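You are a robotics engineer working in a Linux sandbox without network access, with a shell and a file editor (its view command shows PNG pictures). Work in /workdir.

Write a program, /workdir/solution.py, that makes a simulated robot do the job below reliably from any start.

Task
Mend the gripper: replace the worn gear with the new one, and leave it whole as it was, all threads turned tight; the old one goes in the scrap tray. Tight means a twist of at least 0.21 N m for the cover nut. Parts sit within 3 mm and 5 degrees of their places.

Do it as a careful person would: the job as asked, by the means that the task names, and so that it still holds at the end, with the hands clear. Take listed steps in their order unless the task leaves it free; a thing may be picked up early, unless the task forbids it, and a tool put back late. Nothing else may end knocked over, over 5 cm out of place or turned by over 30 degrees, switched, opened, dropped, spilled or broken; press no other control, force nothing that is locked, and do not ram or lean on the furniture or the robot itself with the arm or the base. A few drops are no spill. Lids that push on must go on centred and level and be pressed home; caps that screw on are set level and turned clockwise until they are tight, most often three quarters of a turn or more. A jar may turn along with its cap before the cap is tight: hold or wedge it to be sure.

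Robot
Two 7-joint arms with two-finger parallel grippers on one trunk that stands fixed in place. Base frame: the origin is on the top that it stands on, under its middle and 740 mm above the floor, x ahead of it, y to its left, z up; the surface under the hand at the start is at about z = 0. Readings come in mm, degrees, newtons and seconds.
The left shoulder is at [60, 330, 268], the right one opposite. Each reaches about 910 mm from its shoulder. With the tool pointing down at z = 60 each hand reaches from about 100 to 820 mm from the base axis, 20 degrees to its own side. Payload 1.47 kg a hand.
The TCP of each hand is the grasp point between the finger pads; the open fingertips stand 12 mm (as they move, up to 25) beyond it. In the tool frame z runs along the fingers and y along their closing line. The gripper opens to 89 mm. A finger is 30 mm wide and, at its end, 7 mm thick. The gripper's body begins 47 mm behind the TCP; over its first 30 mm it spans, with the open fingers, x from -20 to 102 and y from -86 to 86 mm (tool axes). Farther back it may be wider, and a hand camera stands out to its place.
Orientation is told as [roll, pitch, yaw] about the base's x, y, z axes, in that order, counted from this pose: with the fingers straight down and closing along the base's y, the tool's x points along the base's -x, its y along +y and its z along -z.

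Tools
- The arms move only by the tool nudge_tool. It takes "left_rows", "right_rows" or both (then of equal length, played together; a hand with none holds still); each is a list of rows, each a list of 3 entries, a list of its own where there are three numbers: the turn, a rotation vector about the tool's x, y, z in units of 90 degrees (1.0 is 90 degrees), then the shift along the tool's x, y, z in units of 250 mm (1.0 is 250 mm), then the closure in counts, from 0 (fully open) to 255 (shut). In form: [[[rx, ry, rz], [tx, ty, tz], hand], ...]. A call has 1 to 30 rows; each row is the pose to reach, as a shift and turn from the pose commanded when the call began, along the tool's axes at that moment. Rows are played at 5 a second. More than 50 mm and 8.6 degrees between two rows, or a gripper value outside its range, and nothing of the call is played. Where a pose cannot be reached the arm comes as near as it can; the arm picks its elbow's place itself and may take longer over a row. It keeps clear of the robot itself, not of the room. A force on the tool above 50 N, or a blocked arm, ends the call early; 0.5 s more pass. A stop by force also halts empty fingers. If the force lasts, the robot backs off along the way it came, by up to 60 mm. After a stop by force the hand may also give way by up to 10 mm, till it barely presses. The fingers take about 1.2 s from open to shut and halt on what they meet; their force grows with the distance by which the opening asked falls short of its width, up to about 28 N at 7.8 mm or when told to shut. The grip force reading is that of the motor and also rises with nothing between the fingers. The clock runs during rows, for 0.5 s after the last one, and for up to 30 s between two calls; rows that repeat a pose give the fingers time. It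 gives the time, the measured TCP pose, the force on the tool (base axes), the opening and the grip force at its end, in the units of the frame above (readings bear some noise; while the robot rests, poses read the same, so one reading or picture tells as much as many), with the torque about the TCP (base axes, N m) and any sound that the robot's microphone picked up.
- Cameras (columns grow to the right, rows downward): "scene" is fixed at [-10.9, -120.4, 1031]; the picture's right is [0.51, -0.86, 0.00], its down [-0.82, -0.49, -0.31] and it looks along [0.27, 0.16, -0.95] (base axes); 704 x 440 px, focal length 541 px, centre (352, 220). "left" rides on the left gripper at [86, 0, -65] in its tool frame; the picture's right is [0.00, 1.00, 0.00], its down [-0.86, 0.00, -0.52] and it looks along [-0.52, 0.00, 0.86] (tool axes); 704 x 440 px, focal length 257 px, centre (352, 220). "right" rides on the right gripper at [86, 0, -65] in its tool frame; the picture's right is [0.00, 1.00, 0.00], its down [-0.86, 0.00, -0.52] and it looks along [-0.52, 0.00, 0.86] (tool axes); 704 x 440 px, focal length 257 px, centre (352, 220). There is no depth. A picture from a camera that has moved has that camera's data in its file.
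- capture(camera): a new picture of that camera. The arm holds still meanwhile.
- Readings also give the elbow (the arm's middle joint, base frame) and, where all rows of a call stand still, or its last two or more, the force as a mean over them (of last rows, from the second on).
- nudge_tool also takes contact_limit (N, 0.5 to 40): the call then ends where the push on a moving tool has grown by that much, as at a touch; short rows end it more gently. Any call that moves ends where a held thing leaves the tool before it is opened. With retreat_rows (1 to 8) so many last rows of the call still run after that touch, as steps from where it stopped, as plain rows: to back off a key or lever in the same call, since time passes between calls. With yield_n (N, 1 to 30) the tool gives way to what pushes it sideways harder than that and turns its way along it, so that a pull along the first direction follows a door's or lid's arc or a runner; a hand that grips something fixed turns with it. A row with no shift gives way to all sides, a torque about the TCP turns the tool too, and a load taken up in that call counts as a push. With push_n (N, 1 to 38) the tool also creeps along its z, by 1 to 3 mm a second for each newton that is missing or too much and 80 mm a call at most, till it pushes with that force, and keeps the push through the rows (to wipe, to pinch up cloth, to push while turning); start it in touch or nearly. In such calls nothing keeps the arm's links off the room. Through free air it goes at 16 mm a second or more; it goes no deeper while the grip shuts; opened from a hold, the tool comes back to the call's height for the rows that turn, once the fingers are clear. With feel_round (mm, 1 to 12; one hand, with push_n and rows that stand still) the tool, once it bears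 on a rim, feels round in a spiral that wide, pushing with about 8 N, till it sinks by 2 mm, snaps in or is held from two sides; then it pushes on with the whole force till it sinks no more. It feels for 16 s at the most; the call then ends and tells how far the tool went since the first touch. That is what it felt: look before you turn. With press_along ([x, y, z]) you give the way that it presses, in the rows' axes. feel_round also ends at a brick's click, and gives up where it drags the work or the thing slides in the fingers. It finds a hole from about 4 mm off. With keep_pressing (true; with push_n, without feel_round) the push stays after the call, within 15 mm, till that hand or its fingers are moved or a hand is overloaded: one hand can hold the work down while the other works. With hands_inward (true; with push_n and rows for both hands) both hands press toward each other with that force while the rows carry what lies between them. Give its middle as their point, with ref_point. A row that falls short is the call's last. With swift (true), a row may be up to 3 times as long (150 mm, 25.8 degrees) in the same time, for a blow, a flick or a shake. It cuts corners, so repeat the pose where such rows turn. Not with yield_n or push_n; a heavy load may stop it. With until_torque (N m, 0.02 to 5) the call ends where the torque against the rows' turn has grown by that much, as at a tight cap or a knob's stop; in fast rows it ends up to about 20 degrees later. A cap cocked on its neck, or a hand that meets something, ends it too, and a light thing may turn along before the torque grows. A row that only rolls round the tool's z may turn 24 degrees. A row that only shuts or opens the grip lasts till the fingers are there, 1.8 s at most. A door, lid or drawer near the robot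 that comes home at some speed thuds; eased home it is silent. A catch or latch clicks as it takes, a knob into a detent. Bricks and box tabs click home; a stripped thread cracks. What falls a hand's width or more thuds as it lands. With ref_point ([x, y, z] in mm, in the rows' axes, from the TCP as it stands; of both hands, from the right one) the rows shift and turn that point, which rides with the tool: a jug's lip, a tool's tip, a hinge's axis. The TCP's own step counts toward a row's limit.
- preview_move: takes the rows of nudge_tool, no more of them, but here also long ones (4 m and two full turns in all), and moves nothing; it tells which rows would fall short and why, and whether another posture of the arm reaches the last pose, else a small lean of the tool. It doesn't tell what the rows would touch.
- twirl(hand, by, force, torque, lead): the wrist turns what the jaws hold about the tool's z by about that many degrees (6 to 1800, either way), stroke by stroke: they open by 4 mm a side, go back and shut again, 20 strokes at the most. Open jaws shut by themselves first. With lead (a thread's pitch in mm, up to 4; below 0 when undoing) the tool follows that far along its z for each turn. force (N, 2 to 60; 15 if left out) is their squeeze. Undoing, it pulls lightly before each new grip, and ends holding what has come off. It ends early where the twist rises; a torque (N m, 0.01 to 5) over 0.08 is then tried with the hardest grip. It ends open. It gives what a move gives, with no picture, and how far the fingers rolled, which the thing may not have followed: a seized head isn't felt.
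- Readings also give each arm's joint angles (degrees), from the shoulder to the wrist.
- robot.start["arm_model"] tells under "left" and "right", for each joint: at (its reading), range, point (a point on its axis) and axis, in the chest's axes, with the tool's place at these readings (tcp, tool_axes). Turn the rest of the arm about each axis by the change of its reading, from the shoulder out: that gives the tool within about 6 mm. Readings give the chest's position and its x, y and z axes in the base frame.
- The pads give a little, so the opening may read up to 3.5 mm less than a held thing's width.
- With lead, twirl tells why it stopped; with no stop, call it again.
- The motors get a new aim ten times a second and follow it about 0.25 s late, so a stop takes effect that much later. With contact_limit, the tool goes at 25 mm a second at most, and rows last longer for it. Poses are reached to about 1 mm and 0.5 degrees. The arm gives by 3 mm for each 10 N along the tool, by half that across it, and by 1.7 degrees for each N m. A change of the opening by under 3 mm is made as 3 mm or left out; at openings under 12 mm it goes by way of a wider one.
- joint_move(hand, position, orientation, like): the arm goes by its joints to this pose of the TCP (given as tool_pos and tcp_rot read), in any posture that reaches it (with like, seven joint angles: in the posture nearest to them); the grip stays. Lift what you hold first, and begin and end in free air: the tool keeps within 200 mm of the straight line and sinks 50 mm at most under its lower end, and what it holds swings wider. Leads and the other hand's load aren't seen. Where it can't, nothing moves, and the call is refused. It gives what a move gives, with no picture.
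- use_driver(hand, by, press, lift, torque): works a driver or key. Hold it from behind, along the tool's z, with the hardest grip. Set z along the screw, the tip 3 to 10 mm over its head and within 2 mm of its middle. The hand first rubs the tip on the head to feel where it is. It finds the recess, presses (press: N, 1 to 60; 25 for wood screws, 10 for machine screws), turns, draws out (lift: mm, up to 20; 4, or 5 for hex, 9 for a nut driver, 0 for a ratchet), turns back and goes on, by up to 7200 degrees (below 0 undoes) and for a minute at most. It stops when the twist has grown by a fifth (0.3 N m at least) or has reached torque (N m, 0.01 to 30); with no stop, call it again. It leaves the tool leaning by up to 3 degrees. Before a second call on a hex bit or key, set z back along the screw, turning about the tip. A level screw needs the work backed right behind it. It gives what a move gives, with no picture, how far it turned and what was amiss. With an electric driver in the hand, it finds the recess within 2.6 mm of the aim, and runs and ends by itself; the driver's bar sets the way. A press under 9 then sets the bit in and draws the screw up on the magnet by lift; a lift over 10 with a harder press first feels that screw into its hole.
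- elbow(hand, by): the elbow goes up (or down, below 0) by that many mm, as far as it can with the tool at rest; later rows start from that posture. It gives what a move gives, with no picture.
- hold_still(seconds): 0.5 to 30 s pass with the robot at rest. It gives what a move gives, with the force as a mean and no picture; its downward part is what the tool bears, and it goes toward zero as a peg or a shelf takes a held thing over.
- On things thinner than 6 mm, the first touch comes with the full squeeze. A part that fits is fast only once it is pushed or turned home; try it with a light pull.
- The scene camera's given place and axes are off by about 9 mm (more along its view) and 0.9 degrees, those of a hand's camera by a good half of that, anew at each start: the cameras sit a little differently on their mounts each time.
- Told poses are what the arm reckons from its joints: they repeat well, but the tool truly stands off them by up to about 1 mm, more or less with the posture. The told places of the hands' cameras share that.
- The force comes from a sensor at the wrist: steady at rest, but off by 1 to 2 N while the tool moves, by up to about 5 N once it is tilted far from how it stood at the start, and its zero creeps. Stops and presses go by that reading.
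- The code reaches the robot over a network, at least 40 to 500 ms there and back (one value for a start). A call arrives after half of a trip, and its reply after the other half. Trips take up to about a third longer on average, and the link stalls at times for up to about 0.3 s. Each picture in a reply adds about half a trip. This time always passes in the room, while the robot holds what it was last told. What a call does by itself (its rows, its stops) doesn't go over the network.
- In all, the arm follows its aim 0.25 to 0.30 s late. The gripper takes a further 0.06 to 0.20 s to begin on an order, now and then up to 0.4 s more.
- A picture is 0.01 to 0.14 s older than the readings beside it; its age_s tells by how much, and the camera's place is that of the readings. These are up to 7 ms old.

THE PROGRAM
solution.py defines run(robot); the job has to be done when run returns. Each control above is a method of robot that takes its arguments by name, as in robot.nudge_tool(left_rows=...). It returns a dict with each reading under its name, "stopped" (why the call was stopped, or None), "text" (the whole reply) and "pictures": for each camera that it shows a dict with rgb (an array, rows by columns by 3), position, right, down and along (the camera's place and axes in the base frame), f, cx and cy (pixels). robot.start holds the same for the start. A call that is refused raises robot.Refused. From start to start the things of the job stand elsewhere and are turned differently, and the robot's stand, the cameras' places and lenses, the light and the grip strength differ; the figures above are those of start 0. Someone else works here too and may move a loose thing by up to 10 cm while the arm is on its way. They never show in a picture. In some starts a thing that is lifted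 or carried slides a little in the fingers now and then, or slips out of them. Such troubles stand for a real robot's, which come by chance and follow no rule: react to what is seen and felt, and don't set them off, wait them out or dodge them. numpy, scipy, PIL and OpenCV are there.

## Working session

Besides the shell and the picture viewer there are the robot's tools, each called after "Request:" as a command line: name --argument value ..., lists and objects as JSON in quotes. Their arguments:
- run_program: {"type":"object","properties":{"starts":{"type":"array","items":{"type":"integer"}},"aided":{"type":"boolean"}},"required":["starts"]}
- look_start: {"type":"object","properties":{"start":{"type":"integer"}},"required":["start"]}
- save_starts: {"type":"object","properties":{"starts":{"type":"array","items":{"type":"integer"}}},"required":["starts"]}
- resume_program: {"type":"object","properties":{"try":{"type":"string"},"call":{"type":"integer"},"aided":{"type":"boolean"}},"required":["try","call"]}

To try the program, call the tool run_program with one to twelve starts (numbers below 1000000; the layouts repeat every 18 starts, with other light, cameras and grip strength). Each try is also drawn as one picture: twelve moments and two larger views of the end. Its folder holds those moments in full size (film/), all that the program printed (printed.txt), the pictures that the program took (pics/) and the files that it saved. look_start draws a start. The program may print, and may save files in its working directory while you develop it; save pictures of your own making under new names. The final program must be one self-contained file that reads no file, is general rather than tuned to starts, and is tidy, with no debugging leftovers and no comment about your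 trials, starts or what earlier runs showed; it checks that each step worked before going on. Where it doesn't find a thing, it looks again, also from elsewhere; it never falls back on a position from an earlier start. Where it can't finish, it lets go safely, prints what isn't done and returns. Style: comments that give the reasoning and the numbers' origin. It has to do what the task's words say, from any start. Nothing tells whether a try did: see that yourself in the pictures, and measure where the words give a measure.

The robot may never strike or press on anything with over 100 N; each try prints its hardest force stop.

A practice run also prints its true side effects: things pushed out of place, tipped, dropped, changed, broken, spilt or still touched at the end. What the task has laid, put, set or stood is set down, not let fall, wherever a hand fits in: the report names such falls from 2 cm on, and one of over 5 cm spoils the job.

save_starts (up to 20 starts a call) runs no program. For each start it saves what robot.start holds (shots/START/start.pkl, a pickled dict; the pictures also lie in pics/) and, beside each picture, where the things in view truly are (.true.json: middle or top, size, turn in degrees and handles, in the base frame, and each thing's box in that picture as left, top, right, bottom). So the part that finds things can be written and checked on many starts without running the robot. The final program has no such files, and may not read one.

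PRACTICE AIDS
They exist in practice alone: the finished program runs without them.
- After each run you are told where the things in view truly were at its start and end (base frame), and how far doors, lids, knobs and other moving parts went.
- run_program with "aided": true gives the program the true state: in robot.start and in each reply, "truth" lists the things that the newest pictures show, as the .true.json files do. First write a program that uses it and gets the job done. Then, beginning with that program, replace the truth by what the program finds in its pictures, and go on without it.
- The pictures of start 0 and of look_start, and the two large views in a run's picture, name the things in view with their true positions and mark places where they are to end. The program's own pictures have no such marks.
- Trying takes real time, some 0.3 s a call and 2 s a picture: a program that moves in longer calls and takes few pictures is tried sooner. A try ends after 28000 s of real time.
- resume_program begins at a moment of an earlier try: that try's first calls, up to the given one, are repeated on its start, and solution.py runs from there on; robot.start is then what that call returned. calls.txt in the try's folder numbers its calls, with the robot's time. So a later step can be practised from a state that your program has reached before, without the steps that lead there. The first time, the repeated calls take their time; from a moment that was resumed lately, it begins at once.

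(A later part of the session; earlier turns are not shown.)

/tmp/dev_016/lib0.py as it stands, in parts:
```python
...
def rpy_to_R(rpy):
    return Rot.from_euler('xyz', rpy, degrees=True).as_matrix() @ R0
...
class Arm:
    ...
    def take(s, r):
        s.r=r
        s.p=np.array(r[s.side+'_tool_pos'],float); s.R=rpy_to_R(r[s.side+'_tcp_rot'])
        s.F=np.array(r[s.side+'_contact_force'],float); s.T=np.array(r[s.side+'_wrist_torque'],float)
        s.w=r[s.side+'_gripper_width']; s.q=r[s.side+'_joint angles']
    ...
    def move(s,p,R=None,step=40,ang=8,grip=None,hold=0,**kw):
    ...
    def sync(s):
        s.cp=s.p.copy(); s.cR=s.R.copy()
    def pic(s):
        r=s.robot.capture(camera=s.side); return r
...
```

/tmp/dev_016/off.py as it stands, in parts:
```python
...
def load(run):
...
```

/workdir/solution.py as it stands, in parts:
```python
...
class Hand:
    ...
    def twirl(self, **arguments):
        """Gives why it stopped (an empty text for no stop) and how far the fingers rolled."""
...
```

```bash
cd /workdir/dev; wc p4_job.py; sed -n 1,420p p4_job.py
```

```text
  630  3538 31448 p4_job.py

# ---------------------------------------------------------------------------- the things

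HIGH = 380.0                    # TCP height well above the leaflet, the tallest thing (265)
LOOK_UP = 115.0                 # TCP above a part's foot for a close look; clears the fixture too
CARRY_LOW = 38.0                # a carried part's foot clears the tray's rim (30) ...
CARRY_HIGH = FIXTURE_TOP + 8    # ... and the fixture only where it has to
TRAY_FLOOR = 4.0
TIGHT = 0.26                    # N m: the 0.21 asked for, and the wrist sensor's error
THREAD_PITCH = 1.0
ATTEMPTS = 6


class Thing:
    """Something loose, with the pose where it was last seen or put.
    It looks the same after a turn by `period`; None stands for any turn."""

    def __init__(self, name, colour, size, height, model, period):
        self.name, self.colour, self.size, self.height = name, colour, np.array(size), height
        self.model, self.period = model, period
        self.oblong = size[0] != size[1]
        self.radius = math.hypot(*size) / 2 if self.oblong else size[0] / 2
        self.pose = None

    def distance(self, places):
        """Level distance from its outline; 0 within it."""
        local = (places[..., :2] - self.pose[:2]) @ rot_z(self.pose[5])[:2, :2]
        if self.oblong:
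            return np.linalg.norm(np.maximum(abs(local) - self.size / 2, 0), axis=-1)
        return np.maximum(np.linalg.norm(local, axis=-1) - self.radius, 0)


class Part(Thing):
    """Gripped by something round, `width` across, with the fingertips `tip` above its foot.
    In the gripper it sits at `y` and height `seat`, on a pin or studs that end at `entry`."""

    def __init__(self, name, colour, size, height, model, period, width, tip, y, seat, entry):
        super().__init__(name, colour, size, height, model, period)
        self.width, self.grip_height = width, tip + tip_reach(width)
        self.y, self.seat, self.entry = y, seat, entry
        self.in_hand = None             # its place and axes in the tool's frame


def make_gear(name, colour):
    return Part(name, colour, (35, 35), 8, GEAR, 30, width=18, tip=12, y=0, seat=GEAR_SEAT, entry=PIN_TOP)


def make_nut(name, stud):
    return Part(name, "brass", (28, 28), 12, NUT, None, width=27.5, tip=3.5, y=stud, seat=NUT_SEAT, entry=STUD_TOP)


class Job:
    def __init__(self, robot):
        self.hands = [Hand(robot, "left"), Hand(robot, "right")]
        self.main = self.helper = self.fixture = None
        self.table = np.zeros(GRID_SHAPE, np.uint8)     # where bare table has been seen
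        self.tray = Thing("scrap tray", "red", (100, 130), 22, TRAY, 180)
        self.cover = Part("cover", "teal", (76, 146), 5, COVER, 180,
                          width=36, tip=7.5, y=0, seat=COVER_SEAT, entry=STUD_TOP)
        self.worn, self.new = make_gear("worn gear", "brass"), make_gear("new gear", "grey")
        self.nuts = [make_nut("first nut", STUDS[0]), make_nut("second nut", STUDS[1])]
        self.things = [self.tray, self.cover, self.worn, self.new, *self.nuts]
        self.obstructed = []                            # places and yaws where fingers met something

    # ------------------------------------------------------------------------ places

    def on_fixture(self, y, z, turn=0.0):
        return level_pose(self.fixture[:3] + rot_z(self.fixture[5]) @ (0, y, 0), self.fixture[2] + z,
                          self.fixture[5] + turn)

    def home(self, part):
        return self.on_fixture(part.y, part.seat)

    def from_fixture(self, places):
        """Level distance from the fixture's outline; 0 within it."""
        local = (np.asarray(places)[..., :2] - self.fixture[:2]) @ rot_z(self.fixture[5])[:2, :2]
        return np.linalg.norm(local - np.clip(local, *FIXTURE_EXTENT), axis=-1)

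    def room(self, but):
        """For each grid cell, the distance to anything but bare table and that one thing."""
        free = self.table.copy()
        if but.pose is not None:
            free[but.distance(GRID) < 25] = 1           # what it hides, seen aslant
        free = cv2.morphologyEx(free, cv2.MORPH_CLOSE, np.ones((5, 5), np.uint8))
        room = np.minimum(cv2.distanceTransform(free, cv2.DIST_L2, 5) * GRID_STEP, self.from_fixture(GRID))
        for thing in self.things:
            if thing is not but and thing.pose is not None:
                room = np.minimum(room, thing.distance(GRID))
        return room

    def free_spot(self, part, hand, lean=0.0):
        """A pose on bare table, near to the fixture, with room for the part and the open fingers."""
        def distance(place):
            return np.linalg.norm(GRID - place[:2], axis=2)
        usable = hand.reaches(GRID, lean)
        usable &= cv2.erode(np.uint8(self.main.reaches(GRID)), np.ones((15, 15), np.uint8)) > 0
        usable &= distance(self.rest_spot(self.helper)) > 260   # two hands' widths
        # The forearm has to clear the trunk's post, and the hand the leaflet behind the fixture.
        behind = (GRID - self.fixture[:2]) @ rot_z(self.fixture[5])[:2, 0]
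        usable &= (GRID[..., 0] > 160) & (behind < 50)
        cost = distance(self.home(part)) + distance(hand.p)
        cost += 5 * (np.maximum(185 - GRID[..., 0], 0) + np.maximum(behind - 10, 0))
        room, options = self.room(part), []
        for yaw in self.fixture[5] + np.array([0, 90] if part.oblong else [0]):
            # An oblong part counts as two discs, one round each of its ends.
            end = rot_z(yaw)[:2, 1] * (part.size[1] - part.size[0]) / 2
            needed = part.size[0] / math.sqrt(2) + 12 if part.oblong else 48
            good = usable & (np.minimum(room[cell_of(GRID + end)], room[cell_of(GRID - end)]) > needed)
            if good.any():
                options.append((cost[good].min(), level_pose(GRID[good][cost[good].argmin()], 0, yaw)))
        if not options:
            raise GiveUp(f"there is no room to lay down the {part.name}")
        return min(options, key=lambda option: option[0])[1]

    def rest_spot(self, hand):
        """High up and far from the fixture, but well within the table: walls stand at its edges."""
        contours = cv2.findContours(self.table, cv2.RETR_EXTERNAL, cv2.CHAIN_APPROX_SIMPLE)[0]
        edge = np.float32(GRID_CORNER + GRID_STEP * cv2.convexHull(max(contours, key=cv2.contourArea))[..., ::-1])

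        def merit(spot):
            inside = cv2.pointPolygonTest(edge, (spot[0], spot[1]), True)
            return apart(spot, self.fixture) - 5 * max(0, 150 - inside)
        return max((at_height(hand.shoulder + rot_z(angle) @ (290, 0, 0), HIGH) for angle in range(-40, 41, 5)),
                   key=merit)

    def rest(self, hand):
        spot = self.rest_spot(hand)
        hand.travel(spot, hand.facing(spot) - hand.sign * 130)      # the camera on the robot's side

    def roomiest(self, hand, thing, place, yaws):
        """Of these yaws at that place, the one with room for the camera and the open fingers."""
        room = self.room(thing)

        def merit(yaw):
            probes = np.array([(100, 0, 0), (0, 30, 0), (0, -30, 0)]) @ tool_axes(yaw).T
            camera, *fingers = room[cell_of(place[:3] + probes)]
            met = sum(apart(place, where) < 10 and abs(wrap(yaw - tried, 180)) < 25 for where, tried in self.obstructed)
            return min(camera, 20) + 4 * min(*fingers, 15) - abs(wrap(yaw - hand.facing(place))) / 10 - 60 * met
        return max(yaws, key=merit)

    def stance(self, hand, thing):
        """Yaw and lean for gripping a thing where it lies."""
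        facing, lean = hand.facing(thing.pose), hand.lean_for(thing.pose)
        if lean > 0 or thing is self.tray:
            return facing, lean
        turns = np.arange(-120, 121, 15)
        if thing.oblong:                # the wrist must also reach the yaw that puts it back
            turns = wrap(thing.pose[5] - self.fixture[5]) / 2 + np.arange(-45, 46, 15)
        return self.roomiest(hand, thing, thing.pose, facing + turns), 0.0

    # ------------------------------------------------------------------------ looking

    def look(self, hand):
        shot = Shot(hand)
        self.table |= shot.mask("table", 0)
        return shot

    def survey(self):
        """Finds the fixture, the tray and the new gear from high up, and shares out the work."""
        # Both hands start near these spots, from which they see the table's whole width.
        for x, y, turn in ((260, 190, 135), (260, 190, 45), (300, 260, -45)):
            for hand in self.hands:
                spot = np.array([x, hand.sign * y, HIGH])
                hand.travel(spot, hand.facing(spot) - hand.sign * turn)
            shots = [self.look(hand) for hand in self.hands]
            if self.fixture is None:
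                self.fixture = self.spot_fixture(shots)
            for thing, shot in itertools.product((self.tray, self.new), shots):
                if thing.pose is None:
                    thing.pose = self.spot(shot, thing)
            if all(pose is not None for pose in (self.fixture, self.tray.pose, self.new.pose)):
                break
        else:
            raise GiveUp("the gripper, the tray or the new gear is not to be seen")

        def margin(hand):
            distances = [apart(self.home(nut), hand.shoulder) for nut in self.nuts]
            return min(min(distances) - NEAR, FAR - max(distances), FAR - apart(self.tray.pose, hand.shoulder))
        self.helper, self.main = sorted(self.hands, key=margin)
        if margin(self.main) < 0:
            raise GiveUp("neither arm reaches both the gripper and the tray")
        self.rest(self.helper)
        self.fixture = self.calibrate(self.main, WHOLE, ((0, 220, -120), (-62, 125, -110), (62, 125, -30),
                                                         (-90, 150, 30), (62, 150, 110), (0, 125, 70)))
        self.cover.pose = self.free_spot(self.cover, self.main)     # the largest part chooses first

    def spot_fixture(self, shots):
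        """The leaflet shows it too, but only the real one fits the model at its true size."""
        fits = [fit([shot], WHOLE, pose + (0, 0, 0, 0, 0, turn), (15, 15, 10, 2, 2, 6), (14, 8, 4, 2, 1.5))
                for shot in shots for pose in shot.blobs("teal", COVER_SEAT + 5, self.cover.size)
                for turn in (0, 180)]
        pose, _, support = max(fits, key=lambda result: result[2], default=(None, None, 0))
        return level_pose(pose, 0, pose[5]) if support > 0.6 else None

    def calibrate(self, hand, model, views):
        """Turning the hand over the fixture moves the camera's error round, but not the
        fixture: so one fit to all the views (y, height, turn) gives both. Gives the fixture's pose."""
        shots = []
        for y, z, turn in views:
            place = self.on_fixture(y, z)[:3]
            hand.travel(place, hand.facing(place) + hand.sign * turn)
            shots.append(self.look(hand))
        # The told camera places are off by about 5 mm and half a degree.
        pose, hand.mount, support = fit(shots, model, self.fixture, (10, 10, 0.5, 0, 0, 3),
                                        (24, 16, 8, 4, 2, 1.5, 1.5), (6, 6, 6, 1, 1, 1))
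        if support < 0.5:
            raise GiveUp(f"the {hand.side} camera's pictures do not fit the gripper")
        return pose

    def measure(self, shot, thing, pose, slack=3.0):
        """The pose of a thing that stands level within slack of that pose, and the fit's support."""
        reaches = (3 + 2 * slack, 4, 2, 1.5)
        if thing.model is GEAR:         # one tooth looks like the next: try all phases first
            shifts, reaches = np.arange(-slack, slack + 1, 1.5), (2, 1.5, 1.5)
            pose = best_of(shot, GEAR, [pose + (x, y, 0, 0, 0, turn) for x, y, turn
                                        in itertools.product(shifts, shifts, range(-15, 15, 5))])
        pose, _, support = fit([shot], thing.model, pose, (5, 5, 0, 0, 0, 8 if thing.period else 0), reaches)
        return pose, support

    def spot(self, shot, thing):
        """The thing's pose on the table, from that picture; None if it is not there."""
        others = [other for other in self.things if other is not thing and other.pose is not None]
        poses = [pose for pose in shot.blobs(thing.colour, thing.height, thing.size)
                 if all(apart(pose, other.pose) > 15 for other in others if other.colour == thing.colour)
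                 and min(apart(pose, hand.shoulder) for hand in self.hands) < FAR]
        if thing.pose is not None:
            poses.sort(key=lambda pose: apart(pose, thing.pose))
        for pose in poses:
            pose, support = self.measure(shot, thing, pose)
            if support > (0.4 if thing is self.tray else 0.55):     # the tray's corners are rounded
                if thing.oblong and thing.pose is not None:         # keep track of which end is which
                    pose[5] = thing.pose[5] + wrap(pose[5] - thing.pose[5], 180)
                return pose
        return None

    def find(self, hand, thing):
        """Looks at a thing from close by till it is where the hand expects it, since others
        move things. Gives False if it has got out of this hand's reach."""
        height = CARRY_LOW + hand.held.grip_height if hand.held else LOOK_UP
        misses = 0
        for _ in range(10):
            if not hand.reaches(thing.pose, MOST_LEAN):
                return False
            yaw, lean = self.stance(hand, thing)
            rise, turn = ((0, 0), (120, 0), (120, 100), (220, -100))[misses]
            hand.travel(at_height(thing.pose, height + rise), yaw + turn, 0.0 if turn else lean)
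            pose = self.spot(self.look(hand), thing)
            if pose is None:
                misses += 1
                if misses == 4:
                    break
                continue
            settled = misses == 0 and apart(pose, thing.pose) < 15
            thing.pose, misses = pose, 0
            if settled:
                return True
        raise GiveUp(f"the {thing.name} is not to be found")

    def held_pose(self, hand):
        place, axes = hand.held.in_hand
        return pose_of(hand.p + hand.R @ place, hand.R @ axes)

    def note_grip(self, hand, part, pose):
        hand.held, part.pose = part, None
        part.in_hand = hand.R.T @ (pose[:3] - hand.p), hand.R.T @ axes_of(pose)

    def sits_in_hand(self, shot):
        """Whether the picture shows the held part where it was gripped, to about 2 mm."""
        part, pose = shot.hand.held, self.held_pose(shot.hand)
        edges, pixels, _ = shot.trace(part.model, pose)
        seen, _, support = fit([shot], part.model, pose, (3, 3, 2, 3, 3, 5 if part.period else 0), (6, 3, 2, 1.5))
        moved = shot.project(edges[:, :3] @ axes_of(seen).T + seen[:3]) - pixels
        return support > 0.42 and np.sqrt((moved ** 2).sum(axis=1).mean()) < 4.5

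    def sits_home(self, part):
        """Whether a look from above shows the part in its place. The pin or the studs fix it
        sideways, so one picture tells its height."""
        hand, home = self.main, self.home(part)
        hand.travel(at_height(home, part.seat + LOOK_UP - 20), hand.facing(home))
        shot = Shot(hand)
        pose = self.measure(shot, part, home, 0.0)[0] if part.model is GEAR else home
        pose, _, support = fit([shot], part.model, pose, (0.5, 0.5, 3, 0, 0, 3 if part.period else 0), (4, 2, 1.5))
        return support > 0.5 and np.linalg.norm(pose[:3] - home[:3]) < 2.5

    # ------------------------------------------------------------------------ handling

    def reach_for(self, hand, part, yaw, lean=0.0):
        """Brings the open fingers round the part. Gives False if they meet something."""
        # Leaning, a finger's lower corner drops by half its width times the sine.
        tip = part.grip_height - tip_reach(part.width) + 13 * math.sin(math.radians(lean))
        place = part.pose[:3] + tip * UP - tip_reach(part.width) * tool_axes(yaw, lean)[:, 2]
        hand.open(part.width + 20)
        hand.go([place + 30 * UP], yaw, lean, step=20)
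        if hand.follow([place], yaw, lean, step=5, contact_limit=8):
            self.obstructed.append((part.pose, yaw))
            return False
        return True

    def grip(self, hand, part, yaw, lean=0.0):
        """Gives whether the fingers hold the part."""
        if self.reach_for(hand, part, yaw, lean):
            hand.shut()
            if -4 < hand.opening - part.width < 2:      # the pads give by up to 3.5 mm
                centred = part.pose[:3] - hand.R[:, 1] * ((part.pose[:3] - hand.p) @ hand.R[:, 1])
                self.note_grip(hand, part, np.r_[centred, part.pose[3:]])
                self.sits_in_hand(Shot(hand))
                return True
        self.let_go(hand, part)
        return False

    def let_go(self, hand, part):
        hand.open(part.width + 20)
        hand.go([at_height(hand.p, max(LOOK_UP, hand.p[2] + 45))], step=20)

    def pick(self, part):
        """The main hand takes a part from the table, upright. What it cannot reach so is
        first laid within its reach."""
        for _ in range(ATTEMPTS):
            if not (self.main.reaches(part.pose) and self.find(self.main, part) and self.main.reaches(part.pose)):
                self.bring_near(part)
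            elif self.grip(self.main, part, self.main.yaw):
                return
        raise GiveUp(f"the {part.name} cannot be gripped")

    def bring_near(self, part):
        hand = self.main if apart(part.pose, self.main.shoulder) < NEAR else self.helper
        if hand is self.helper:
            self.rest(self.main)
            if not hand.mount.any():
                self.calibrate(hand, PLATE, ((0, 200, -90), (0, 140, 0), (0, 140, 90)))
        if not self.find(hand, part):
            raise GiveUp(f"the {part.name} is out of reach")
        yaw, lean = self.stance(hand, part)
        if self.grip(hand, part, yaw, lean):
            self.put_aside(hand, lean)
        if hand is self.helper:
            self.rest(hand)

    def lift_out(self, hand):
        """Straight up till the held part is off its pin or studs, and gently: it may bind."""
        rise = self.fixture[2] + hand.held.entry + 6 - self.held_pose(hand)[2]
        if rise > 0 and hand.shift(rise, step=3, contact_limit=15):
            raise GiveUp(f"the {hand.held.name} is stuck")

    def carry(self, hand, spot, yaw, lean=0.0):
        """Takes the held part over that spot, no higher than it must be, lest it fall far."""
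        foot = self.held_pose(hand)
        line = np.linspace(foot[:2], spot[:2], 41)
        over = np.flatnonzero(self.from_fixture(line) < max(hand.held.radius, 30) + 8)
        way = [(line[0], CARRY_LOW), (line[-1], CARRY_LOW)]
        if len(over):
            first, last = over[0], over[-1]
            way = [(line[first], CARRY_HIGH), (line[last], CARRY_HIGH)]
            if first > 0:
                way = [(line[0], CARRY_LOW), (line[first], CARRY_LOW)] + way
            if last < len(line) - 1:
                way += [(line[-1], CARRY_HIGH if apart(line[last], spot) < 40 else CARRY_LOW)]
        hand.go([at_height(*way[0]) + hand.p - foot[:3]], step=15)
        offset = tool_axes(yaw, lean) @ hand.held.in_hand[0]
        hand.go([at_height(*corner) - offset for corner in way[1:]], yaw, lean, step=20)

    def lower(self, hand, foot):
        """Down till the held part touches. Gives how far above that height its foot is then."""
        def gap():
            return self.held_pose(hand)[2] - foot
        if gap() < 26 or not hand.shift(14 - gap(), step=5, contact_limit=5):
            hand.shift(-5 - gap(), step=2, contact_limit=3.5)
        return gap()

    def lay_down(self, hand, lean=0.0):
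        """Sets the held part on bare table."""
        part = hand.held
        for _ in range(ATTEMPTS):
            spot = self.free_spot(part, hand, lean)
            yaws = hand.facing(spot) + np.array([0] if lean else range(-90, 91, 15))
            if part.oblong:
                yaws = hand.yaw + spot[5] - self.held_pose(hand)[5] + np.array([0, 180])
            self.carry(hand, spot, self.roomiest(hand, part, spot, yaws), lean)
            if self.lower(hand, 0) < 13:        # it may have slid down by the fingers' overlap
                pose = self.held_pose(hand)
                part.pose = level_pose(pose, 0, pose[5])
                self.let_go(hand, part)
                return
            self.table[np.linalg.norm(GRID - spot[:2], axis=2) < part.radius + 20] = 0      # taken since
        raise GiveUp(f"the {part.name} finds no bare table")

    def put_aside(self, hand, lean=0.0):
        """Sees to it that the held part ends on the table."""
        try:
            if self.from_fixture(hand.p) == 0:
                self.lift_out(hand)
            self.lay_down(hand, lean)
        except Dropped:
            self.retrieve(hand)

    def retrieve(self, hand):
        """After a slip: finds the part again."""
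        part, pose = hand.held, self.held_pose(hand)
        hand.held, part.pose = None, level_pose(pose, 0, pose[5])
        hand.go([at_height(hand.p, max(hand.p[2], LOOK_UP))], step=20)
        hand.open(FULL_OPENING)
        self.find(hand, part)

    def take_hold(self, part):
        """Grips the cover or a gear where it sits in the gripper."""
        hand = self.main
        for _ in range(ATTEMPTS):
            part.pose = self.home(part)
            hand.travel(at_height(part.pose, part.seat + LOOK_UP - 20), hand.facing(part.pose))
            if self.grip(hand, part, hand.facing(part.pose)):
                return
        raise GiveUp(f"the {part.name} cannot be gripped")

    def insert(self, seat, turn):
        """Slides the held part over its pin or studs. Gives whether it went down to the seat."""
        hand = self.main
        part = hand.held
        target = self.on_fixture(part.y, seat, turn)

        def hand_yaw():
```

```bash
cd /workdir/dev; sed -n 421,900p p4_job.py
```

```text
            """Near the middle of the wrist's range; the cover goes back the same way round."""
            facing = hand.facing(target)
            if part.period is None:
                return facing
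            fitting = wrap(hand.yaw + target[5] - self.held_pose(hand)[5] - facing)
            return facing + (fitting if part.oblong and abs(fitting) < ROLL_RANGE else wrap(fitting, part.period))
        self.carry(hand, target, hand_yaw())
        shot = Shot(hand)
        if not self.sits_in_hand(shot):
            return False
        # The arm's own error changes with its posture, so the fixture is measured from this one.
        held = self.held_pose(hand)
        shot.screens.append((held[:3], axes_of(held), np.array([[(*(-part.size / 2), 0), (*(part.size / 2), part.height)]])))
        seen, _, support = fit([shot], PLATE, self.fixture, (0.5, 0.5, 0, 0, 0, 0.2))
        if support > 0.85:
            target[:2] = (seen[:3] + axes_of(seen) @ (0, part.y, 0))[:2]
        yaw = hand_yaw()
        # The play is half a millimetre. The joints stick on small moves, so the last errors
        # are taken out while the hand sinks.
        for gap in (8, 5, 2.5):
            place = at_height(target, self.fixture[2] + part.entry + gap) - tool_axes(yaw) @ part.in_hand[0]
            if hand.follow([place], yaw, 0.0, step=3, contact_limit=5):
                break
        if self.lower(hand, target[2]) > 2:
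            hand.stay(push_n=6, feel_round=3)
        return self.held_pose(hand)[2] - target[2] < 2

    def set_in(self, part, seat, turn=0.0):
        """Takes a part from the table into the gripper; the fingers stay on it. If it has slid
        in the fingers or does not go in, it is laid down and gripped anew."""
        for _ in range(ATTEMPTS):
            try:
                self.pick(part)
                if self.insert(seat, turn):
                    part.pose = self.on_fixture(part.y, seat, turn)
                    return
                self.put_aside(self.main)
            except Dropped:
                self.retrieve(self.main)
        raise GiveUp(f"the {part.name} does not go into its place")

    # ------------------------------------------------------------------------ the steps

    def centre_on_nut(self, nut, foot):
        hand = self.main
        place = self.on_fixture(nut.y, foot + nut.grip_height)[:3]
        hand.go([place], hand.facing(place), 0.0, step=3)

    def unscrew(self, nut):
        hand = self.main
        nut.pose = self.home(nut)
        hand.travel(at_height(nut.pose, NUT_SEAT + LOOK_UP - 20), hand.facing(nut.pose))
        if not self.reach_for(hand, nut, hand.facing(nut.pose)):
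            raise GiveUp(f"the fingers do not get round the {nut.name}")
        foot = NUT_SEAT
        for _ in range(6):              # a call makes over two of the thread's six turns
            stopped, rolled = hand.twirl(by=-1800, force=40, lead=-THREAD_PITCH)
            foot = min(foot + THREAD_PITCH * rolled / 360, THREAD_START)
            if "still held" in stopped:
                self.note_grip(hand, nut, level_pose(hand.p, hand.p[2] - nut.grip_height))
                self.put_aside(hand)
                return
            self.centre_on_nut(nut, foot)
        raise GiveUp(f"the {nut.name} does not come off")

    def take_off(self, part):
        self.take_hold(part)
        self.put_aside(self.main)

    def lies_in_tray(self):
        """Whether a look from above shows the worn gear within the tray's rim."""
        hand = self.main
        hand.open(FULL_OPENING)
        if not self.find(hand, self.tray):
            raise GiveUp("the tray is out of reach")
        brown = Shot(hand).mask(self.worn.colour, TRAY_FLOOR + self.worn.height)
        area = brown[self.tray.distance(GRID) == 0].sum() * GRID_STEP ** 2
        return area > math.pi * self.worn.radius ** 2 / 2

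    def scrap_worn_gear(self):
        hand = self.main
        self.take_hold(self.worn)
        for _ in range(ATTEMPTS):
            try:
                if hand.held:
                    self.lift_out(hand)
                else:
                    self.pick(self.worn)
                self.carry(hand, self.tray.pose, *self.stance(hand, self.tray))
                if not self.find(hand, self.tray):
                    raise GiveUp("the tray is out of reach")
                self.carry(hand, self.tray.pose, *self.stance(hand, self.tray))
                if self.lower(hand, TRAY_FLOOR) > 13:
                    self.put_aside(hand)
                    continue
                self.worn.pose = level_pose(self.held_pose(hand))
                self.let_go(hand, self.worn)
            except Dropped:
                self.retrieve(hand)
            if self.lies_in_tray():
                return
        raise GiveUp("the worn gear does not get into the tray")

    def mesh_phase(self):
        """How far the gear must be turned to suit the racks, told by where the jaws stand."""
        hand = self.main
        hand.travel(at_height(self.fixture, 170), self.fixture[5] - hand.sign * 90)
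        shot, shifts = Shot(hand), []
        for jaw in JAWS:
            start = self.on_fixture(jaw, 0)
            pose, _, support = fit([shot], JAW, start, (4, 4, 0, 0, 0, 0), (8, 4, 2, 1.5))
            shifts.append(rot_z(start[5])[:, 1] @ (pose - start)[:3] if support > 0.5 else 0.0)
        return math.degrees((shifts[1] - shifts[0]) / 2 / PITCH_RADIUS)

    def install(self, part):
        """Puts in the new gear or the cover."""
        for _ in range(3):
            self.set_in(part, part.seat, self.mesh_phase() if part is self.new else 0.0)
            self.let_go(self.main, part)
            if self.sits_home(part):
                return
            self.take_off(part)
        raise GiveUp(f"the {part.name} does not sit in its place")

    def set_jaws(self):
        """If the racks have been pushed along, the gear drives them back."""
        hand = self.main
        for _ in range(3):
            phase = self.mesh_phase()
            if abs(math.radians(phase)) * PITCH_RADIUS < 1.5:       # half of the 3 mm allowed
                return
            self.take_hold(self.new)
            hand.follow([hand.aim_p], hand.yaw - phase, until_torque=0.15)
            self.new.pose = self.home(self.new)
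            self.let_go(hand, self.new)
        raise GiveUp("the jaws do not go back to their places")

    def is_tight(self):
        """Tries a short turn with the hardest grip: the wrist feels what the nut withstands."""
        hand = self.main
        hand.shut()
        stopped = hand.follow([hand.aim_p], hand.yaw - 14, until_torque=TIGHT)
        hand.open(42)
        return "torque" in (stopped or "")

    def tighten(self, nut):
        """Turns the nut down its stud. Gives whether it got tight."""
        turned = 0.0
        for _ in range(10):
            stopped, rolled = self.main.twirl(by=1800, force=30, lead=THREAD_PITCH, torque=0.3)
            turned += rolled
            self.centre_on_nut(nut, max(THREAD_START - THREAD_PITCH * turned / 360, NUT_SEAT))
            if stopped and self.is_tight():
                return True
            if turned > 360 * 11:       # the thread has six turns: the nut has not taken it
                break
        return False

    def screw_on(self, nut):
        for _ in range(3):
            self.set_in(nut, THREAD_START)
            tight = self.tighten(nut)
            self.let_go(self.main, nut)
            if tight and self.sits_home(nut):
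                nut.pose = self.home(nut)
                return
            self.unscrew(nut)
        raise GiveUp(f"the {nut.name} does not get tight")

    def fetch_new_gear(self):
        """Comes first, so that nothing is taken apart unless the new gear can be had."""
        for _ in range(ATTEMPTS):
            if self.main.reaches(self.new.pose):
                return
            self.bring_near(self.new)
        raise GiveUp("the new gear cannot be brought within reach")

    def steps(self):
        return [("find the things", self.survey),
                ("fetch the new gear", self.fetch_new_gear),
                *((f"take off the {nut.name}", partial(self.unscrew, nut)) for nut in self.nuts),
                ("take off the cover", partial(self.take_off, self.cover)),
                ("scrap the worn gear", self.scrap_worn_gear),
                ("put in the new gear", partial(self.install, self.new)),
                ("check the jaws", self.set_jaws),
                ("put on the cover", partial(self.install, self.cover)),
                *((f"screw on the {nut.name}", partial(self.screw_on, nut)) for nut in self.nuts)]

    def stand_down(self):
        """Ends with nothing held and the hands clear."""
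        for hand in self.hands:
            with suppress(GiveUp, Dropped, hand.robot.Refused):
                if hand.held:
                    self.put_aside(hand)
            with suppress(GiveUp, hand.robot.Refused):
                if hand.p[2] < LOOK_UP + NUT_SEAT:
                    hand.open(min(hand.opening + 15, FULL_OPENING))
                    hand.go([at_height(hand.p, 250)], step=20)


def run(robot):
    job = Job(robot)
    steps = job.steps()
    try:
        while steps:
            steps[0][1]()
            steps.pop(0)
    except (GiveUp, robot.Refused) as reason:
        print(f"Stopped: {reason}. Not done: {', '.join(name for name, _ in steps)}.")
    job.stand_down()
```

```bash
cd /workdir; ls; ls runs | tr '\n' ' '; echo; ls runs/017_start3 | head -20; ls shots | tr '\n' ' '; nproc; cat dev/lib0.py
```

```text
dev
pics
runs
shots
solution.py
start0
002_start0 003_start0 004_start0 005_start0 006_start0 007_start0 008_start0 008_start1 008_start4 009_start0 009_start1 009_start4 010_start0 011_start0 012_start0 013_start0 013_start1 013_start13 013_start7 014_start0 015_start0 016_start0 016_start1 016_start13 016_start16 016_start17 016_start2 017_start1 017_start11 017_start13 017_start15 017_start17 017_start2 017_start3 017_start4 017_start5 017_start7 017_start8 017_start9 
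calls.txt
film
film.png
log.txt
pics
printed.txt
rec.pkl
solution.py
0 1 10 11 12 13 14 15 16 17 2 3 4 5 6 7 8 9 2
import numpy as np, math, pickle
from scipy.spatial.transform import Rotation as Rot
R0 = np.diag([-1.0, 1.0, -1.0])
def rpy_to_R(rpy):
    return Rot.from_euler('xyz', rpy, degrees=True).as_matrix() @ R0
def R_to_rpy(R):
    return Rot.from_matrix(R @ R0).as_euler('xyz', degrees=True)
class Arm:
    def __init__(s, robot, side):
        s.robot=robot; s.side=side; s.grip=0
        s.take(robot.start)
        s.cp=s.p.copy(); s.cR=s.R.copy()
    def take(s, r):
        s.r=r
        s.p=np.array(r[s.side+'_tool_pos'],float); s.R=rpy_to_R(r[s.side+'_tcp_rot'])
        s.F=np.array(r[s.side+'_contact_force'],float); s.T=np.array(r[s.side+'_wrist_torque'],float)
        s.w=r[s.side+'_gripper_width']; s.q=r[s.side+'_joint angles']
    def log(s,tag=''):
        r=s.r
        print(tag,s.side,'t',r['t'],'p',s.p,'rot',r[s.side+'_tcp_rot'],'F',s.F,'T',s.T,'w',s.w,'gf',r[s.side+'_grip_force'],'q7',s.q[6],(r['stopped'] or '')[:40],flush=True)
    def rows(s,p,R,step=40,ang=8,grip=None,n=None):
        d=s.cR.T@(np.array(p,float)-s.cp); rv=np.degrees(Rot.from_matrix(s.cR.T@R).as_rotvec())
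        if n is None: n=max(1,math.ceil(np.linalg.norm(d)/step),math.ceil(np.linalg.norm(rv)/ang))
        g=s.grip if grip is None else grip
        return [[list(rv*k/n/90),list(d*k/n/250),g] for k in range(1,n+1)]
    def move(s,p,R=None,step=40,ang=8,grip=None,hold=0,**kw):
        R=s.cR if R is None else R
        p=np.array(p,float)
        if grip is not None: s.grip=grip
        while True:
            rows=s.rows(p,R,step,ang)
            if len(rows)+hold<=30: break
            rows=rows[:25]
            r=s.robot.nudge_tool(**{s.side+'_rows':rows},**kw); s.take(r)
            s.cp=s.cp+s.cR@np.array(rows[-1][1])*250; s.cR=s.cR@Rot.from_rotvec(np.radians(np.array(rows[-1][0])*90)).as_matrix()
            if r['stopped']:
                s.cp=s.p.copy(); s.cR=s.R.copy(); return r
        rows+= [rows[-1]]*hold
        r=s.robot.nudge_tool(**{s.side+'_rows':rows},**kw); s.take(r)
        if r['stopped']: s.cp=s.p.copy(); s.cR=s.R.copy()
        else: s.cp=p.copy(); s.cR=R.copy()
        return r
    def sync(s):
        s.cp=s.p.copy(); s.cR=s.R.copy()
    def pic(s):
        r=s.robot.capture(camera=s.side); return r
def cam_pose(pos, look, yaw=0):
    """tool pose so that the hand camera is at pos and looks at 'look' (picture right = +y rotated by yaw)"""
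    a=np.array(look,float)-np.array(pos,float); a/=np.linalg.norm(a)
    y=np.array([-math.sin(math.radians(yaw)),math.cos(math.radians(yaw)),0]); y-=a*(a@y); y/=np.linalg.norm(y)
    d=np.cross(a,y)
    C=np.c_[y,d,a]; Ct=np.c_[[0,1,0],[-0.8556,0,-0.5176],[-0.5176,0,0.8556]]
    R=C@Ct.T; R=Rot.from_matrix(R).as_matrix()
    return np.array(pos)-R@np.array([86,0,-65.]),R

def head(r): 
    print('   TEXT:',' | '.join(l for l in r['text'].split('\n') if not l.startswith(('left_','right_','chest','t:','right joints','left joints'))))
def tr(r,name):
    print('   TRUE',[(t['name'],t['centre'],t['yaw'],t['tilt']) for t in r['truth'] if any(n in t['name'] for n in name.split(',')) and 'centre' in t])
def settle(A,p,R,n=3,verbose=False):
    for k in range(n):
        e=np.array(p)-A.p; er=Rot.from_matrix(R@A.R.T).as_rotvec()
        if verbose: print('   err',e.round(2),np.degrees(er).round(2))
        if np.abs(e).max()<0.15 and np.degrees(np.abs(er).max())<0.15: break
        A.move(A.cp+e,Rot.from_rotvec(er).as_matrix()@A.cR,hold=1)
    A.cp=np.array(p,float); A.cR=R.copy()
```

```bash
cd /workdir; grep -n "twirl" runs/017_start3/log.txt | sed -E 's/ +/ /g' | cut -c1-420; cat shots/8/pics/000_scene.true.json | python3 -c "
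import json,sys
d=json.load(sys.stdin)
for t in (d if isinstance(d,list) else d.get('things',d)): print(t)
" | cut -c1-330
```

```text
52: 28 121.3 . twirl r 0r {'hand': 'right', 'by': -1800, 'force': 40, 'lead': -1.0} p [274.8, 57.4, 87.1] [0.0, -0.1, 81.6] w 41.0 F [0.1, 0.3, -0.1] Tz -0.01 q [-10, 25, 72, 132, -34, 46, -176] fingers rolled: -920.0 | strokes: 6
56: 31 196.5 . twirl r 0r {'hand': 'right', 'by': -1800, 'force': 40, 'lead': -1.0} p [274.9, 57.8, 89.7] [0.0, 0.0, 80.5] w 42.2 F [0.2, 0.3, -0.2] Tz 0.0 q [-10, 24, 72, 132, -32, 46, -176] fingers rolled: -920.0 | strokes: 6
60: 34 227.9 . twirl r 0r {'hand': 'right', 'by': -1800, 'force': 40, 'lead': -1.0} p [275.2, 57.3, 94.8] [0.1, -0.3, 81.3] w 27.0 F [0.2, 0.0, -0.9] Tz -0.01 q [-14, 29, 78, 131, -38, 49, -172] fingers rolled: -380.0 | strokes: 3 | stopped: it has come off its thread and is still held
87: 49 326.4 . twirl r 0r {'hand': 'right', 'by': -1800, 'force': 40, 'lead': -1.0} p [275.1, 181.4, 87.1] [0.8, -0.1, 36.9] w 42.2 F [0.4, 0.0, 0.0] Tz -0.02 q [-75, -33, 137, 106, 30, 52, -170] fingers rolled: -870.0 | strokes: 6
90: 51 402.7 . twirl r 0r {'hand': 'right', 'by': -1800, 'force': 40, 'lead': -1.0} p [274.8, 181.6, 88.0] [0.1, -0.4, 31.8] w 42.2 F [0.4, 0.4, -0.2] Tz -0.01 q [-76, -33, 138, 106, 27, 51, -162] fingers rolled: -870.0 | strokes: 6
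93: 53 463.1 . twirl r 0r {'hand': 'right', 'by': -1800, 'force': 40, 'lead': -1.0} p [273.5, 180.5, 96.0] [0.5, -0.2, 22.2] w 26.2 F [0.4, 0.5, -1.1] Tz -0.02 q [-87, -28, 151, 107, 18, 49, -147] fingers rolled: -680.0 | strokes: 5 | stopped: it has come off its thread and is still held
359: 171 745.3 . twirl r 0r {'hand': 'right', 'by': 1800, 'force': 30, 'lead': 1.0, 'torque': 0.3} p [274.5, 58.3, 84.8] [0.0, -0.3, 50.8] w 40.7 F [0.9, 0.2, 0.0] Tz -0.02 q [-41, -49, 96, 129, 58, 62, 150] fingers rolled: 1090.0 | strokes: 7
363: 174 813.6 . twirl r 0r {'hand': 'right', 'by': 1800, 'force': 30, 'lead': 1.0, 'torque': 0.3} p [275.1, 57.6, 83.4] [0.3, -0.7, 50.3] w 42.2 F [1.3, 0.3, 0.0] Tz -0.02 q [-41, -49, 96, 129, 59, 61, 150] fingers rolled: 910.0 | strokes: 6
367: 177 850.1 . twirl r 0r {'hand': 'right', 'by': 1800, 'force': 30, 'lead': 1.0, 'torque': 0.3} p [275.0, 57.8, 83.1] [-0.1, -0.1, -144.0] w 42.2 F [1.1, 0.4, -0.1] Tz -0.03 q [-62, -16, 123, 133, 20, 41, 10] fingers rolled: 193.0 | strokes: 4 | stopped: the twist at the wrist rose to the torque asked for
375: 182 870.2 . twirl r 0r {'hand': 'right', 'by': 1800, 'force': 30, 'lead': 1.0, 'torque': 0.3} p [274.9, 58.1, 82.5] [0.0, -0.1, -144.0] w 42.2 F [1.0, 0.0, 0.0] Tz -0.03 q [-61, -16, 122, 133, 21, 41, 10] fingers rolled: 11.0 | strokes: 2 | stopped: the twist at the wrist rose to the torque asked for
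383: 187 890.1 . twirl r 0r {'hand': 'right', 'by': 1800, 'force': 30, 'lead': 1.0, 'torque': 0.3} p [274.4, 57.5, 83.6] [0.0, 0.0, -144.9] w 42.2 F [0.7, 0.2, -0.1] Tz -0.03 q [-60, -16, 120, 133, 22, 41, 10] fingers rolled: 11.0 | strokes: 2 | stopped: the twist at the wrist rose to the torque asked for
391: 192 909.7 . twirl r 0r {'hand': 'right', 'by': 1800, 'force': 30, 'lead': 1.0, 'torque': 0.3} p [274.6, 57.5, 83.3] [-0.1, 0.0, -144.6] w 42.2 F [0.4, 0.8, -0.1] Tz -0.03 q [-58, -17, 119, 133, 23, 41, 9] fingers rolled: 11.0 | strokes: 2 | stopped: the twist at the wrist rose to the torque asked for
399: 197 929.5 . twirl r 0r {'hand': 'right', 'by': 1800, 'force': 30, 'lead': 1.0, 'torque': 0.3} p [274.3, 57.3, 83.0] [0.0, 0.0, -144.6] w 42.2 F [0.4, 0.3, 0.1] Tz -0.03 q [-57, -18, 118, 133, 24, 41, 8] fingers rolled: 11.0 | strokes: 2 | stopped: the twist at the wrist rose to the torque asked for
407: 202 949.1 . twirl r 0r {'hand': 'right', 'by': 1800, 'force': 30, 'lead': 1.0, 'torque': 0.3} p [274.4, 57.3, 82.7] [-0.1, 0.1, -144.9] w 42.2 F [0.5, 0.1, 0.3] Tz -0.03 q [-56, -18, 117, 133, 25, 42, 8] fingers rolled: 11.0 | strokes: 2 | stopped: the twist at the wrist rose to the torque asked for
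415: 207 968.8 . twirl r 0r {'hand': 'right', 'by': 1800, 'force': 30, 'lead': 1.0, 'torque': 0.3} p [274.7, 57.9, 82.8] [0.0, 0.1, -145.7] w 42.2 F [0.6, 0.5, -0.1] Tz -0.03 q [-55, -19, 116, 132, 26, 42, 8] fingers rolled: 11.0 | strokes: 2 | stopped: the twist at the wrist rose to the torque asked for
423: 212 988.2 . twirl r 0r {'hand': 'right', 'by': 1800, 'force': 30, 'lead': 1.0, 'torque': 0.3} p [274.4, 57.3, 83.1] [-0.2, -0.1, -146.1] w 42.2 F [0.9, 0.1, 0.5] Tz -0.03 q [-55, -19, 115, 132, 27, 42, 7] fingers rolled: 11.0 | strokes: 2 | stopped: the twist at the wrist rose to the torque asked for
444: 225 1080.7 . twirl r 0r {'hand': 'right', 'by': -1800, 'force': 40, 'lead': -1.0} p [274.9, 57.7, 85.2] [0.1, -0.4, 31.2] w 42.2 F [0.2, 0.2, 0.2] Tz -0.02 q [-64, -14, 125, 133, 17, 40, -163] fingers rolled: -871.0 | strokes: 7
447: 227 1153.5 . twirl r 0r {'hand': 'right', 'by': -1800, 'force': 40, 'lead': -1.0} p [274.9, 57.8, 89.8] [0.0, 0.1, 31.0] w 41.0 F [0.6, 0.6, 0.4] Tz -0.02 q [-64, -13, 124, 133, 17, 41, -163] fingers rolled: -870.0 | strokes: 6
450: 229 1236.6 . twirl r 0r {'hand': 'right', 'by': -1800, 'force': 40, 'lead': -1.0} p [274.6, 57.4, 90.9] [0.3, 0.0, -120.7] w 41.0 F [0.5, 1.0, 0.7] Tz -0.02 q [-43, -33, 102, 130, 42, 51, -29] fingers rolled: -779.0 | strokes: 7
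453: 231 1317.2 . twirl r 0r {'hand': 'right', 'by': -1800, 'force': 40, 'lead': -1.0} p [274.1, 57.4, 90.9] [0.1, -0.6, -126.2] w 41.0 F [0.4, 0.6, 0.4] Tz -0.02 q [-43, -35, 101, 130, 44, 53, -25] fingers rolled: -593.0 | strokes: 9
456: 233 1386.9 . twirl r 0r {'hand': 'right', 'by': -1800, 'force': 40, 'lead': -1.0} p [274.5, 57.7, 90.3] [0.3, 0.0, -126.5] w 42.2 F [0.4, 1.1, 0.4] Tz -0.02 q [-43, -34, 101, 130, 44, 52, -24] fingers rolled: -414.0 | strokes: 8
459: 235 1439.4 . twirl r 0r {'hand': 'right', 'by': -1800, 'force': 40, 'lead': -1.0} p [274.9, 57.4, 95.4] [0.5, -0.3, -128.0] w 27.7 F [0.7, 0.8, -0.1] Tz -0.04 q [-43, -33, 101, 130, 42, 52, -21] fingers rolled: -292.0 | strokes: 6 | stopped: it has come off its thread and is still held
515: 258 1541.9 . twirl r 0r {'hand': 'right', 'by': 1800, 'force': 30, 'lead': 1.0, 'torque': 0.3} p [275.5, 57.8, 85.7] [0.5, 0.2, 90.8] w 42.2 F [0.2, 0.8, 0.6] Tz -0.02 q [46, 8, 15, 133, -3, 40, 152] fingers rolled: 1050.0 | strokes: 7
518: 260 1612.3 . twirl r 0r {'hand': 'right', 'by': 1800, 'force': 30, 'lead': 1.0, 'torque': 0.3} p [274.9, 57.3, 83.1] [0.4, 0.6, 90.7] w 42.2 F [0.8, 0.6, 0.7] Tz -0.02 q [46, 9, 15, 133, -4, 39, 153] fingers rolled: 1050.0 | strokes: 7
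521: 262 1635.6 . twirl r 0r {'hand': 'right', 'by': 1800, 'force': 30, 'lead': 1.0, 'torque': 0.3} p [274.7, 57.8, 83.0] [0.2, -0.1, 162.4] w 41.0 F [0.7, 0.8, 0.5] Tz -0.02 q [39, 9, 22, 133, -5, 39, 82] fingers rolled: 134.0 | strokes: 3 | stopped: the twist at the wrist rose to the torque asked for
578: 286 1737.1 . twirl r 0r {'hand': 'right', 'by': 1800, 'force': 30, 'lead': 1.0, 'torque': 0.3} p [274.7, 181.7, 84.6] [-0.2, 0.5, 86.3] w 40.7 F [0.6, 0.7, 0.9] Tz -0.02 q [69, 26, -2, 106, 1, 48, 161] fingers rolled: 1060.0 | strokes: 7
581: 288 1808.3 . twirl r 0r {'hand': 'right', 'by': 1800, 'force': 30, 'lead': 1.0, 'torque': 0.3} p [275.7, 181.7, 82.5] [0.4, 0.1, 87.0] w 42.2 F [0.6, 0.5, 0.6] Tz -0.03 q [69, 26, -2, 107, 2, 47, 159] fingers rolled: 1060.0 | strokes: 7
584: 290 1842.3 . twirl r 0r {'hand': 'right', 'by': 1800, 'force': 30, 'lead': 1.0, 'torque': 0.3} p [274.8, 181.8, 83.3] [0.0, -0.6, -102.2] w 41.0 F [0.3, 0.4, 0.8] Tz -0.02 q [43, 29, 27, 106, -17, 50, 1] fingers rolled: 228.0 | strokes: 4 | stopped: the twist at the wrist rose to the torque asked for
592: 295 1861.4 . twirl r 0r {'hand': 'right', 'by': 1800, 'force': 30, 'lead': 1.0, 'torque': 0.3} p [275.0, 181.9, 82.9] [0.0, 0.1, -141.0] w 42.2 F [0.4, 0.9, 0.8] Tz -0.02 q [49, 28, 20, 107, -12, 48, 37] fingers rolled: 11.0 | strokes: 2 | stopped: the twist at the wrist rose to the torque asked for
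{'name': 'short jaw', 'centre': [216.0, 102.0, 46.0], 'size': [67.0, 92.0, 20.0], 'yaw': -90.0, 'tilt': 0, 'foot_top_z': [36.0, 56.0], 'box': [474, 314, 496, 330]}
{'name': 'long jaw', 'centre': [237.0, 137.0, 46.0], 'size': [67.0, 133.0, 20.0], 'yaw': -90.0, 'tilt': 0, 'foot_top_z': [36.0, 56.0], 'box': [447, 335, 494, 362]}
{'name': 'new gear', 'centre': [272.0, 245.0, 11.0], 'size': [35.0, 35.0, 22.0], 'yaw': -80.0, 'tilt': 0, 'foot_top_z': [0.0, 22.0], 'box': [374, 371, 404, 399]}
{'name': 'gripper cover', 'centre': [275.0, 120.0, 60.0], 'size': [146.0, 76.0, 21.0], 'yaw': -90.0, 'tilt': 0, 'foot_top_z': [50.0, 71.0], 'box': [386, 294, 491, 345]}
{'name': 'cover nut', 'centre': [275.0, 182.0, 63.0], 'size': [28.0, 27.0, 16.0], 'yaw': -90.0, 'tilt': 0, 'foot_top_z': [55.0, 71.0], 'box': [405, 314, 428, 333]}
{'name': 'cover nut', 'centre': [275.0, 58.0, 63.0], 'size': [28.0, 27.0, 16.0], 'yaw': -90.0, 'tilt': 0, 'foot_top_z': [55.0, 71.0], 'box': [453, 288, 474, 304]}
{'name': 'gripper leaflet', 'centre': [510.0, 209.0, 133.0], 'size': [420.0, 193.0, 265.0], 'yaw': -76.0, 'tilt': 0, 'foot_top_z': [0.0, 265.0], 'box': [104, 134, 378, 418]}
```

```bash
cd /workdir; sed -n 170,182p runs/017_start3/calls.txt | cut -c1-200; cat dev/lib0.py > solution.py; cat >> solution.py <<'EOF'

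def run(robot):
    A=Arm(robot,'right')
    def nut(tag):
        r=A.pic()
        print(tag,[(t['centre'],t['yaw'],t['tilt']) for t in r['truth'] if 'nut' in t['name'] and abs(t['centre'][1]-58)<5], flush=True)
    def tw(**k):
        r=robot.twirl(hand='right',**k); A.take(r); A.sync(); A.grip=round(255*(1-A.w/88.8))
        print(k,'rolled',r['fingers rolled'],'|',r['stopped'],'| sound',r.get('sound'),'p',A.p, flush=True)
        A.move([275,57.8,83.2],rpy_to_R([0,0,A.r['right_tcp_rot'][2]]),step=3,hold=1)
        nut('  nut')
    A.grip=round(255*(1-A.w/88.8))
    nut('first')
    tw(by=1800,force=30,lead=1.0,torque=0.3)
    tw(by=1800,force=30,lead=1.0,torque=0.3)
    tw(by=-60,force=40,lead=-1.0,torque=0.15)
    tw(by=-60,force=40,lead=-1.0,torque=0.2)
    tw(by=-60,force=40,lead=-1.0,torque=0.25)
    tw(by=-60,force=40,lead=-1.0,torque=0.3)
    tw(by=1800,force=30,lead=1.0,torque=0.1)
    tw(by=1800,force=30,lead=1.0,torque=0.2)
    tw(by=1800,force=30,lead=1.0,torque=0.3)
    tw(by=1800,force=30,lead=1.0,torque=0.4)
    tw(by=1800,force=30,lead=1.0,torque=0.5)
    tw(by=1800,force=30,lead=1.0,torque=0.7)
EOF
```

```text
170 677.0 s nudge_tool
171 745.3 s twirl
172 751.1 s nudge_tool
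173 752.9 s nudge_tool
174 813.6 s twirl
175 819.3 s nudge_tool
176 821.1 s nudge_tool
177 850.1 s twirl
178 851.9 s nudge_tool
179 853.6 s nudge_tool
180 855.7 s nudge_tool
181 857.2 s nudge_tool
182 870.2 s twirl
```

Request:
resume_program --try "017_start3" --call 177 --aided true

```text
start 3: the program ran to its end; ended at 1195 s after 37 calls; force stops 0; side effects: none; picture: runs/018_start3/film.png
truly, at the start (base frame, mm): short jaw middle [216.0, 102.0, 46.0], turned -90.0 degrees; long jaw middle [237.0, 137.0, 46.0], turned -90.0 degrees; new gear middle [361.0, 267.0, 11.0], turned -174.0 degrees; gripper cover middle [275.0, 120.0, 60.0], turned -90.0 degrees; cover nut middle [275.0, 182.0, 63.0], turned -90.0 degrees; cover nut middle [275.0, 58.0, 63.0], turned -90.0 degrees; grip scrap top [235.0, -260.0, 4.0], turned -90.0 degrees; gripper leaflet middle [558.0, 19.0, 133.0], turned -88.0 degrees
truly, at the end (base frame, mm): short jaw middle [216.0, 102.0, 46.0], turned -90.0 degrees; long jaw middle [237.0, 137.0, 46.0], turned -90.0 degrees; new gear middle [275.0, 119.0, 50.0], turned 180.0 degrees; gripper cover middle [275.0, 120.0, 60.0], turned -90.0 degrees; cover nut middle [210.0, -124.0, 8.0], turned -27.0 degrees; cover nut middle [275.0, 58.0, 62.0], turned 70.0 degrees; worn gear middle [239.0, -259.0, 15.0], turned -130.0 degrees; grip scrap top [235.0, -260.0, 4.0], turned -90.0 degrees; gripper leaflet middle [558.0, 19.0, 133.0], turned -88.0 degrees; scrap tray middle [235.0, -260.0, 15.0], turned -90.0 degrees
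first [([275.0, 58.0, 62.0], 73.0, 0)]
{'by': 1800, 'force': 30, 'lead': 1.0, 'torque': 0.3} rolled 202.0 | the twist at the wrist rose to the torque asked for | sound None p [273.7  57.9  83.6]
  nut [([275.0, 58.0, 62.0], 72.0, 0)]
{'by': 1800, 'force': 30, 'lead': 1.0, 'torque': 0.3} rolled 55.0 | the twist at the wrist rose to the torque asked for | sound None p [275.4  57.4  83.5]
  nut [([275.0, 58.0, 62.0], 72.0, 0)]
{'by': -60, 'force': 40, 'lead': -1.0, 'torque': 0.15} rolled -1.0 | the twist at the wrist rose to the torque asked for | sound None p [274.1  57.6  83.3]
  nut [([275.0, 58.0, 62.0], 73.0, 0)]
{'by': -60, 'force': 40, 'lead': -1.0, 'torque': 0.2} rolled -1.0 | the twist at the wrist rose to the torque asked for | sound None p [274.8  57.5  83.2]
  nut [([275.0, 58.0, 62.0], 74.0, 0)]
{'by': -60, 'force': 40, 'lead': -1.0, 'torque': 0.25} rolled -1.0 | the twist at the wrist rose to the torque asked for | sound None p [275.   57.7  83. ]
  nut [([275.0, 58.0, 62.0], 79.0, 0)]
{'by': -60, 'force': 40, 'lead': -1.0, 'torque': 0.3} rolled -60.0 | None | sound None p [274.9  58.1  82.9]
  nut [([275.0, 58.0, 63.0], 137.0, 0)]
{'by': 1800, 'force': 30, 'lead': 1.0, 'torque': 0.1} rolled 31.0 | the twist at the wrist rose to the torque asked for | sound None p [274.7  57.4  83.7]
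  nut [([275.0, 58.0, 62.0], 92.0, 0)]
{'by': 1800, 'force': 30, 'lead': 1.0, 'torque': 0.2} rolled 31.0 | the twist at the wrist rose to the torque asked for | sound None p [274.8  57.3  83.5]
  nut [([275.0, 58.0, 62.0], 79.0, 0)]
{'by': 1800, 'force': 30, 'lead': 1.0, 'torque': 0.3} rolled 21.0 | the twist at the wrist rose to the torque asked for | sound None p [274.6  57.5  83.3]
  nut [([275.0, 58.0, 62.0], 75.0, 0)]
{'by': 1800, 'force': 30, 'lead': 1.0, 'torque': 0.4} rolled 640.0 | the twist at the wrist rose to the torque asked for | sound None p [275.   57.7  84.2]
  nut [([275.0, 58.0, 62.0], 73.0, 0)]
{'by': 1800, 'force': 30, 'lead': 1.0, 'torque': 0.5} rolled 506.0 | the twist at the wrist rose to the torque asked for | sound None p [275.   57.2  84.5]
  nut [([275.0, 58.0, 62.0], 71.0, 0)]
{'by': 1800, 'force': 30, 'lead': 1.0, 'torque': 0.7} rolled 636.0 | None | sound None p [275.1  57.1  84.2]
  nut [([275.0, 58.0, 62.0], 70.0, 0)]
```

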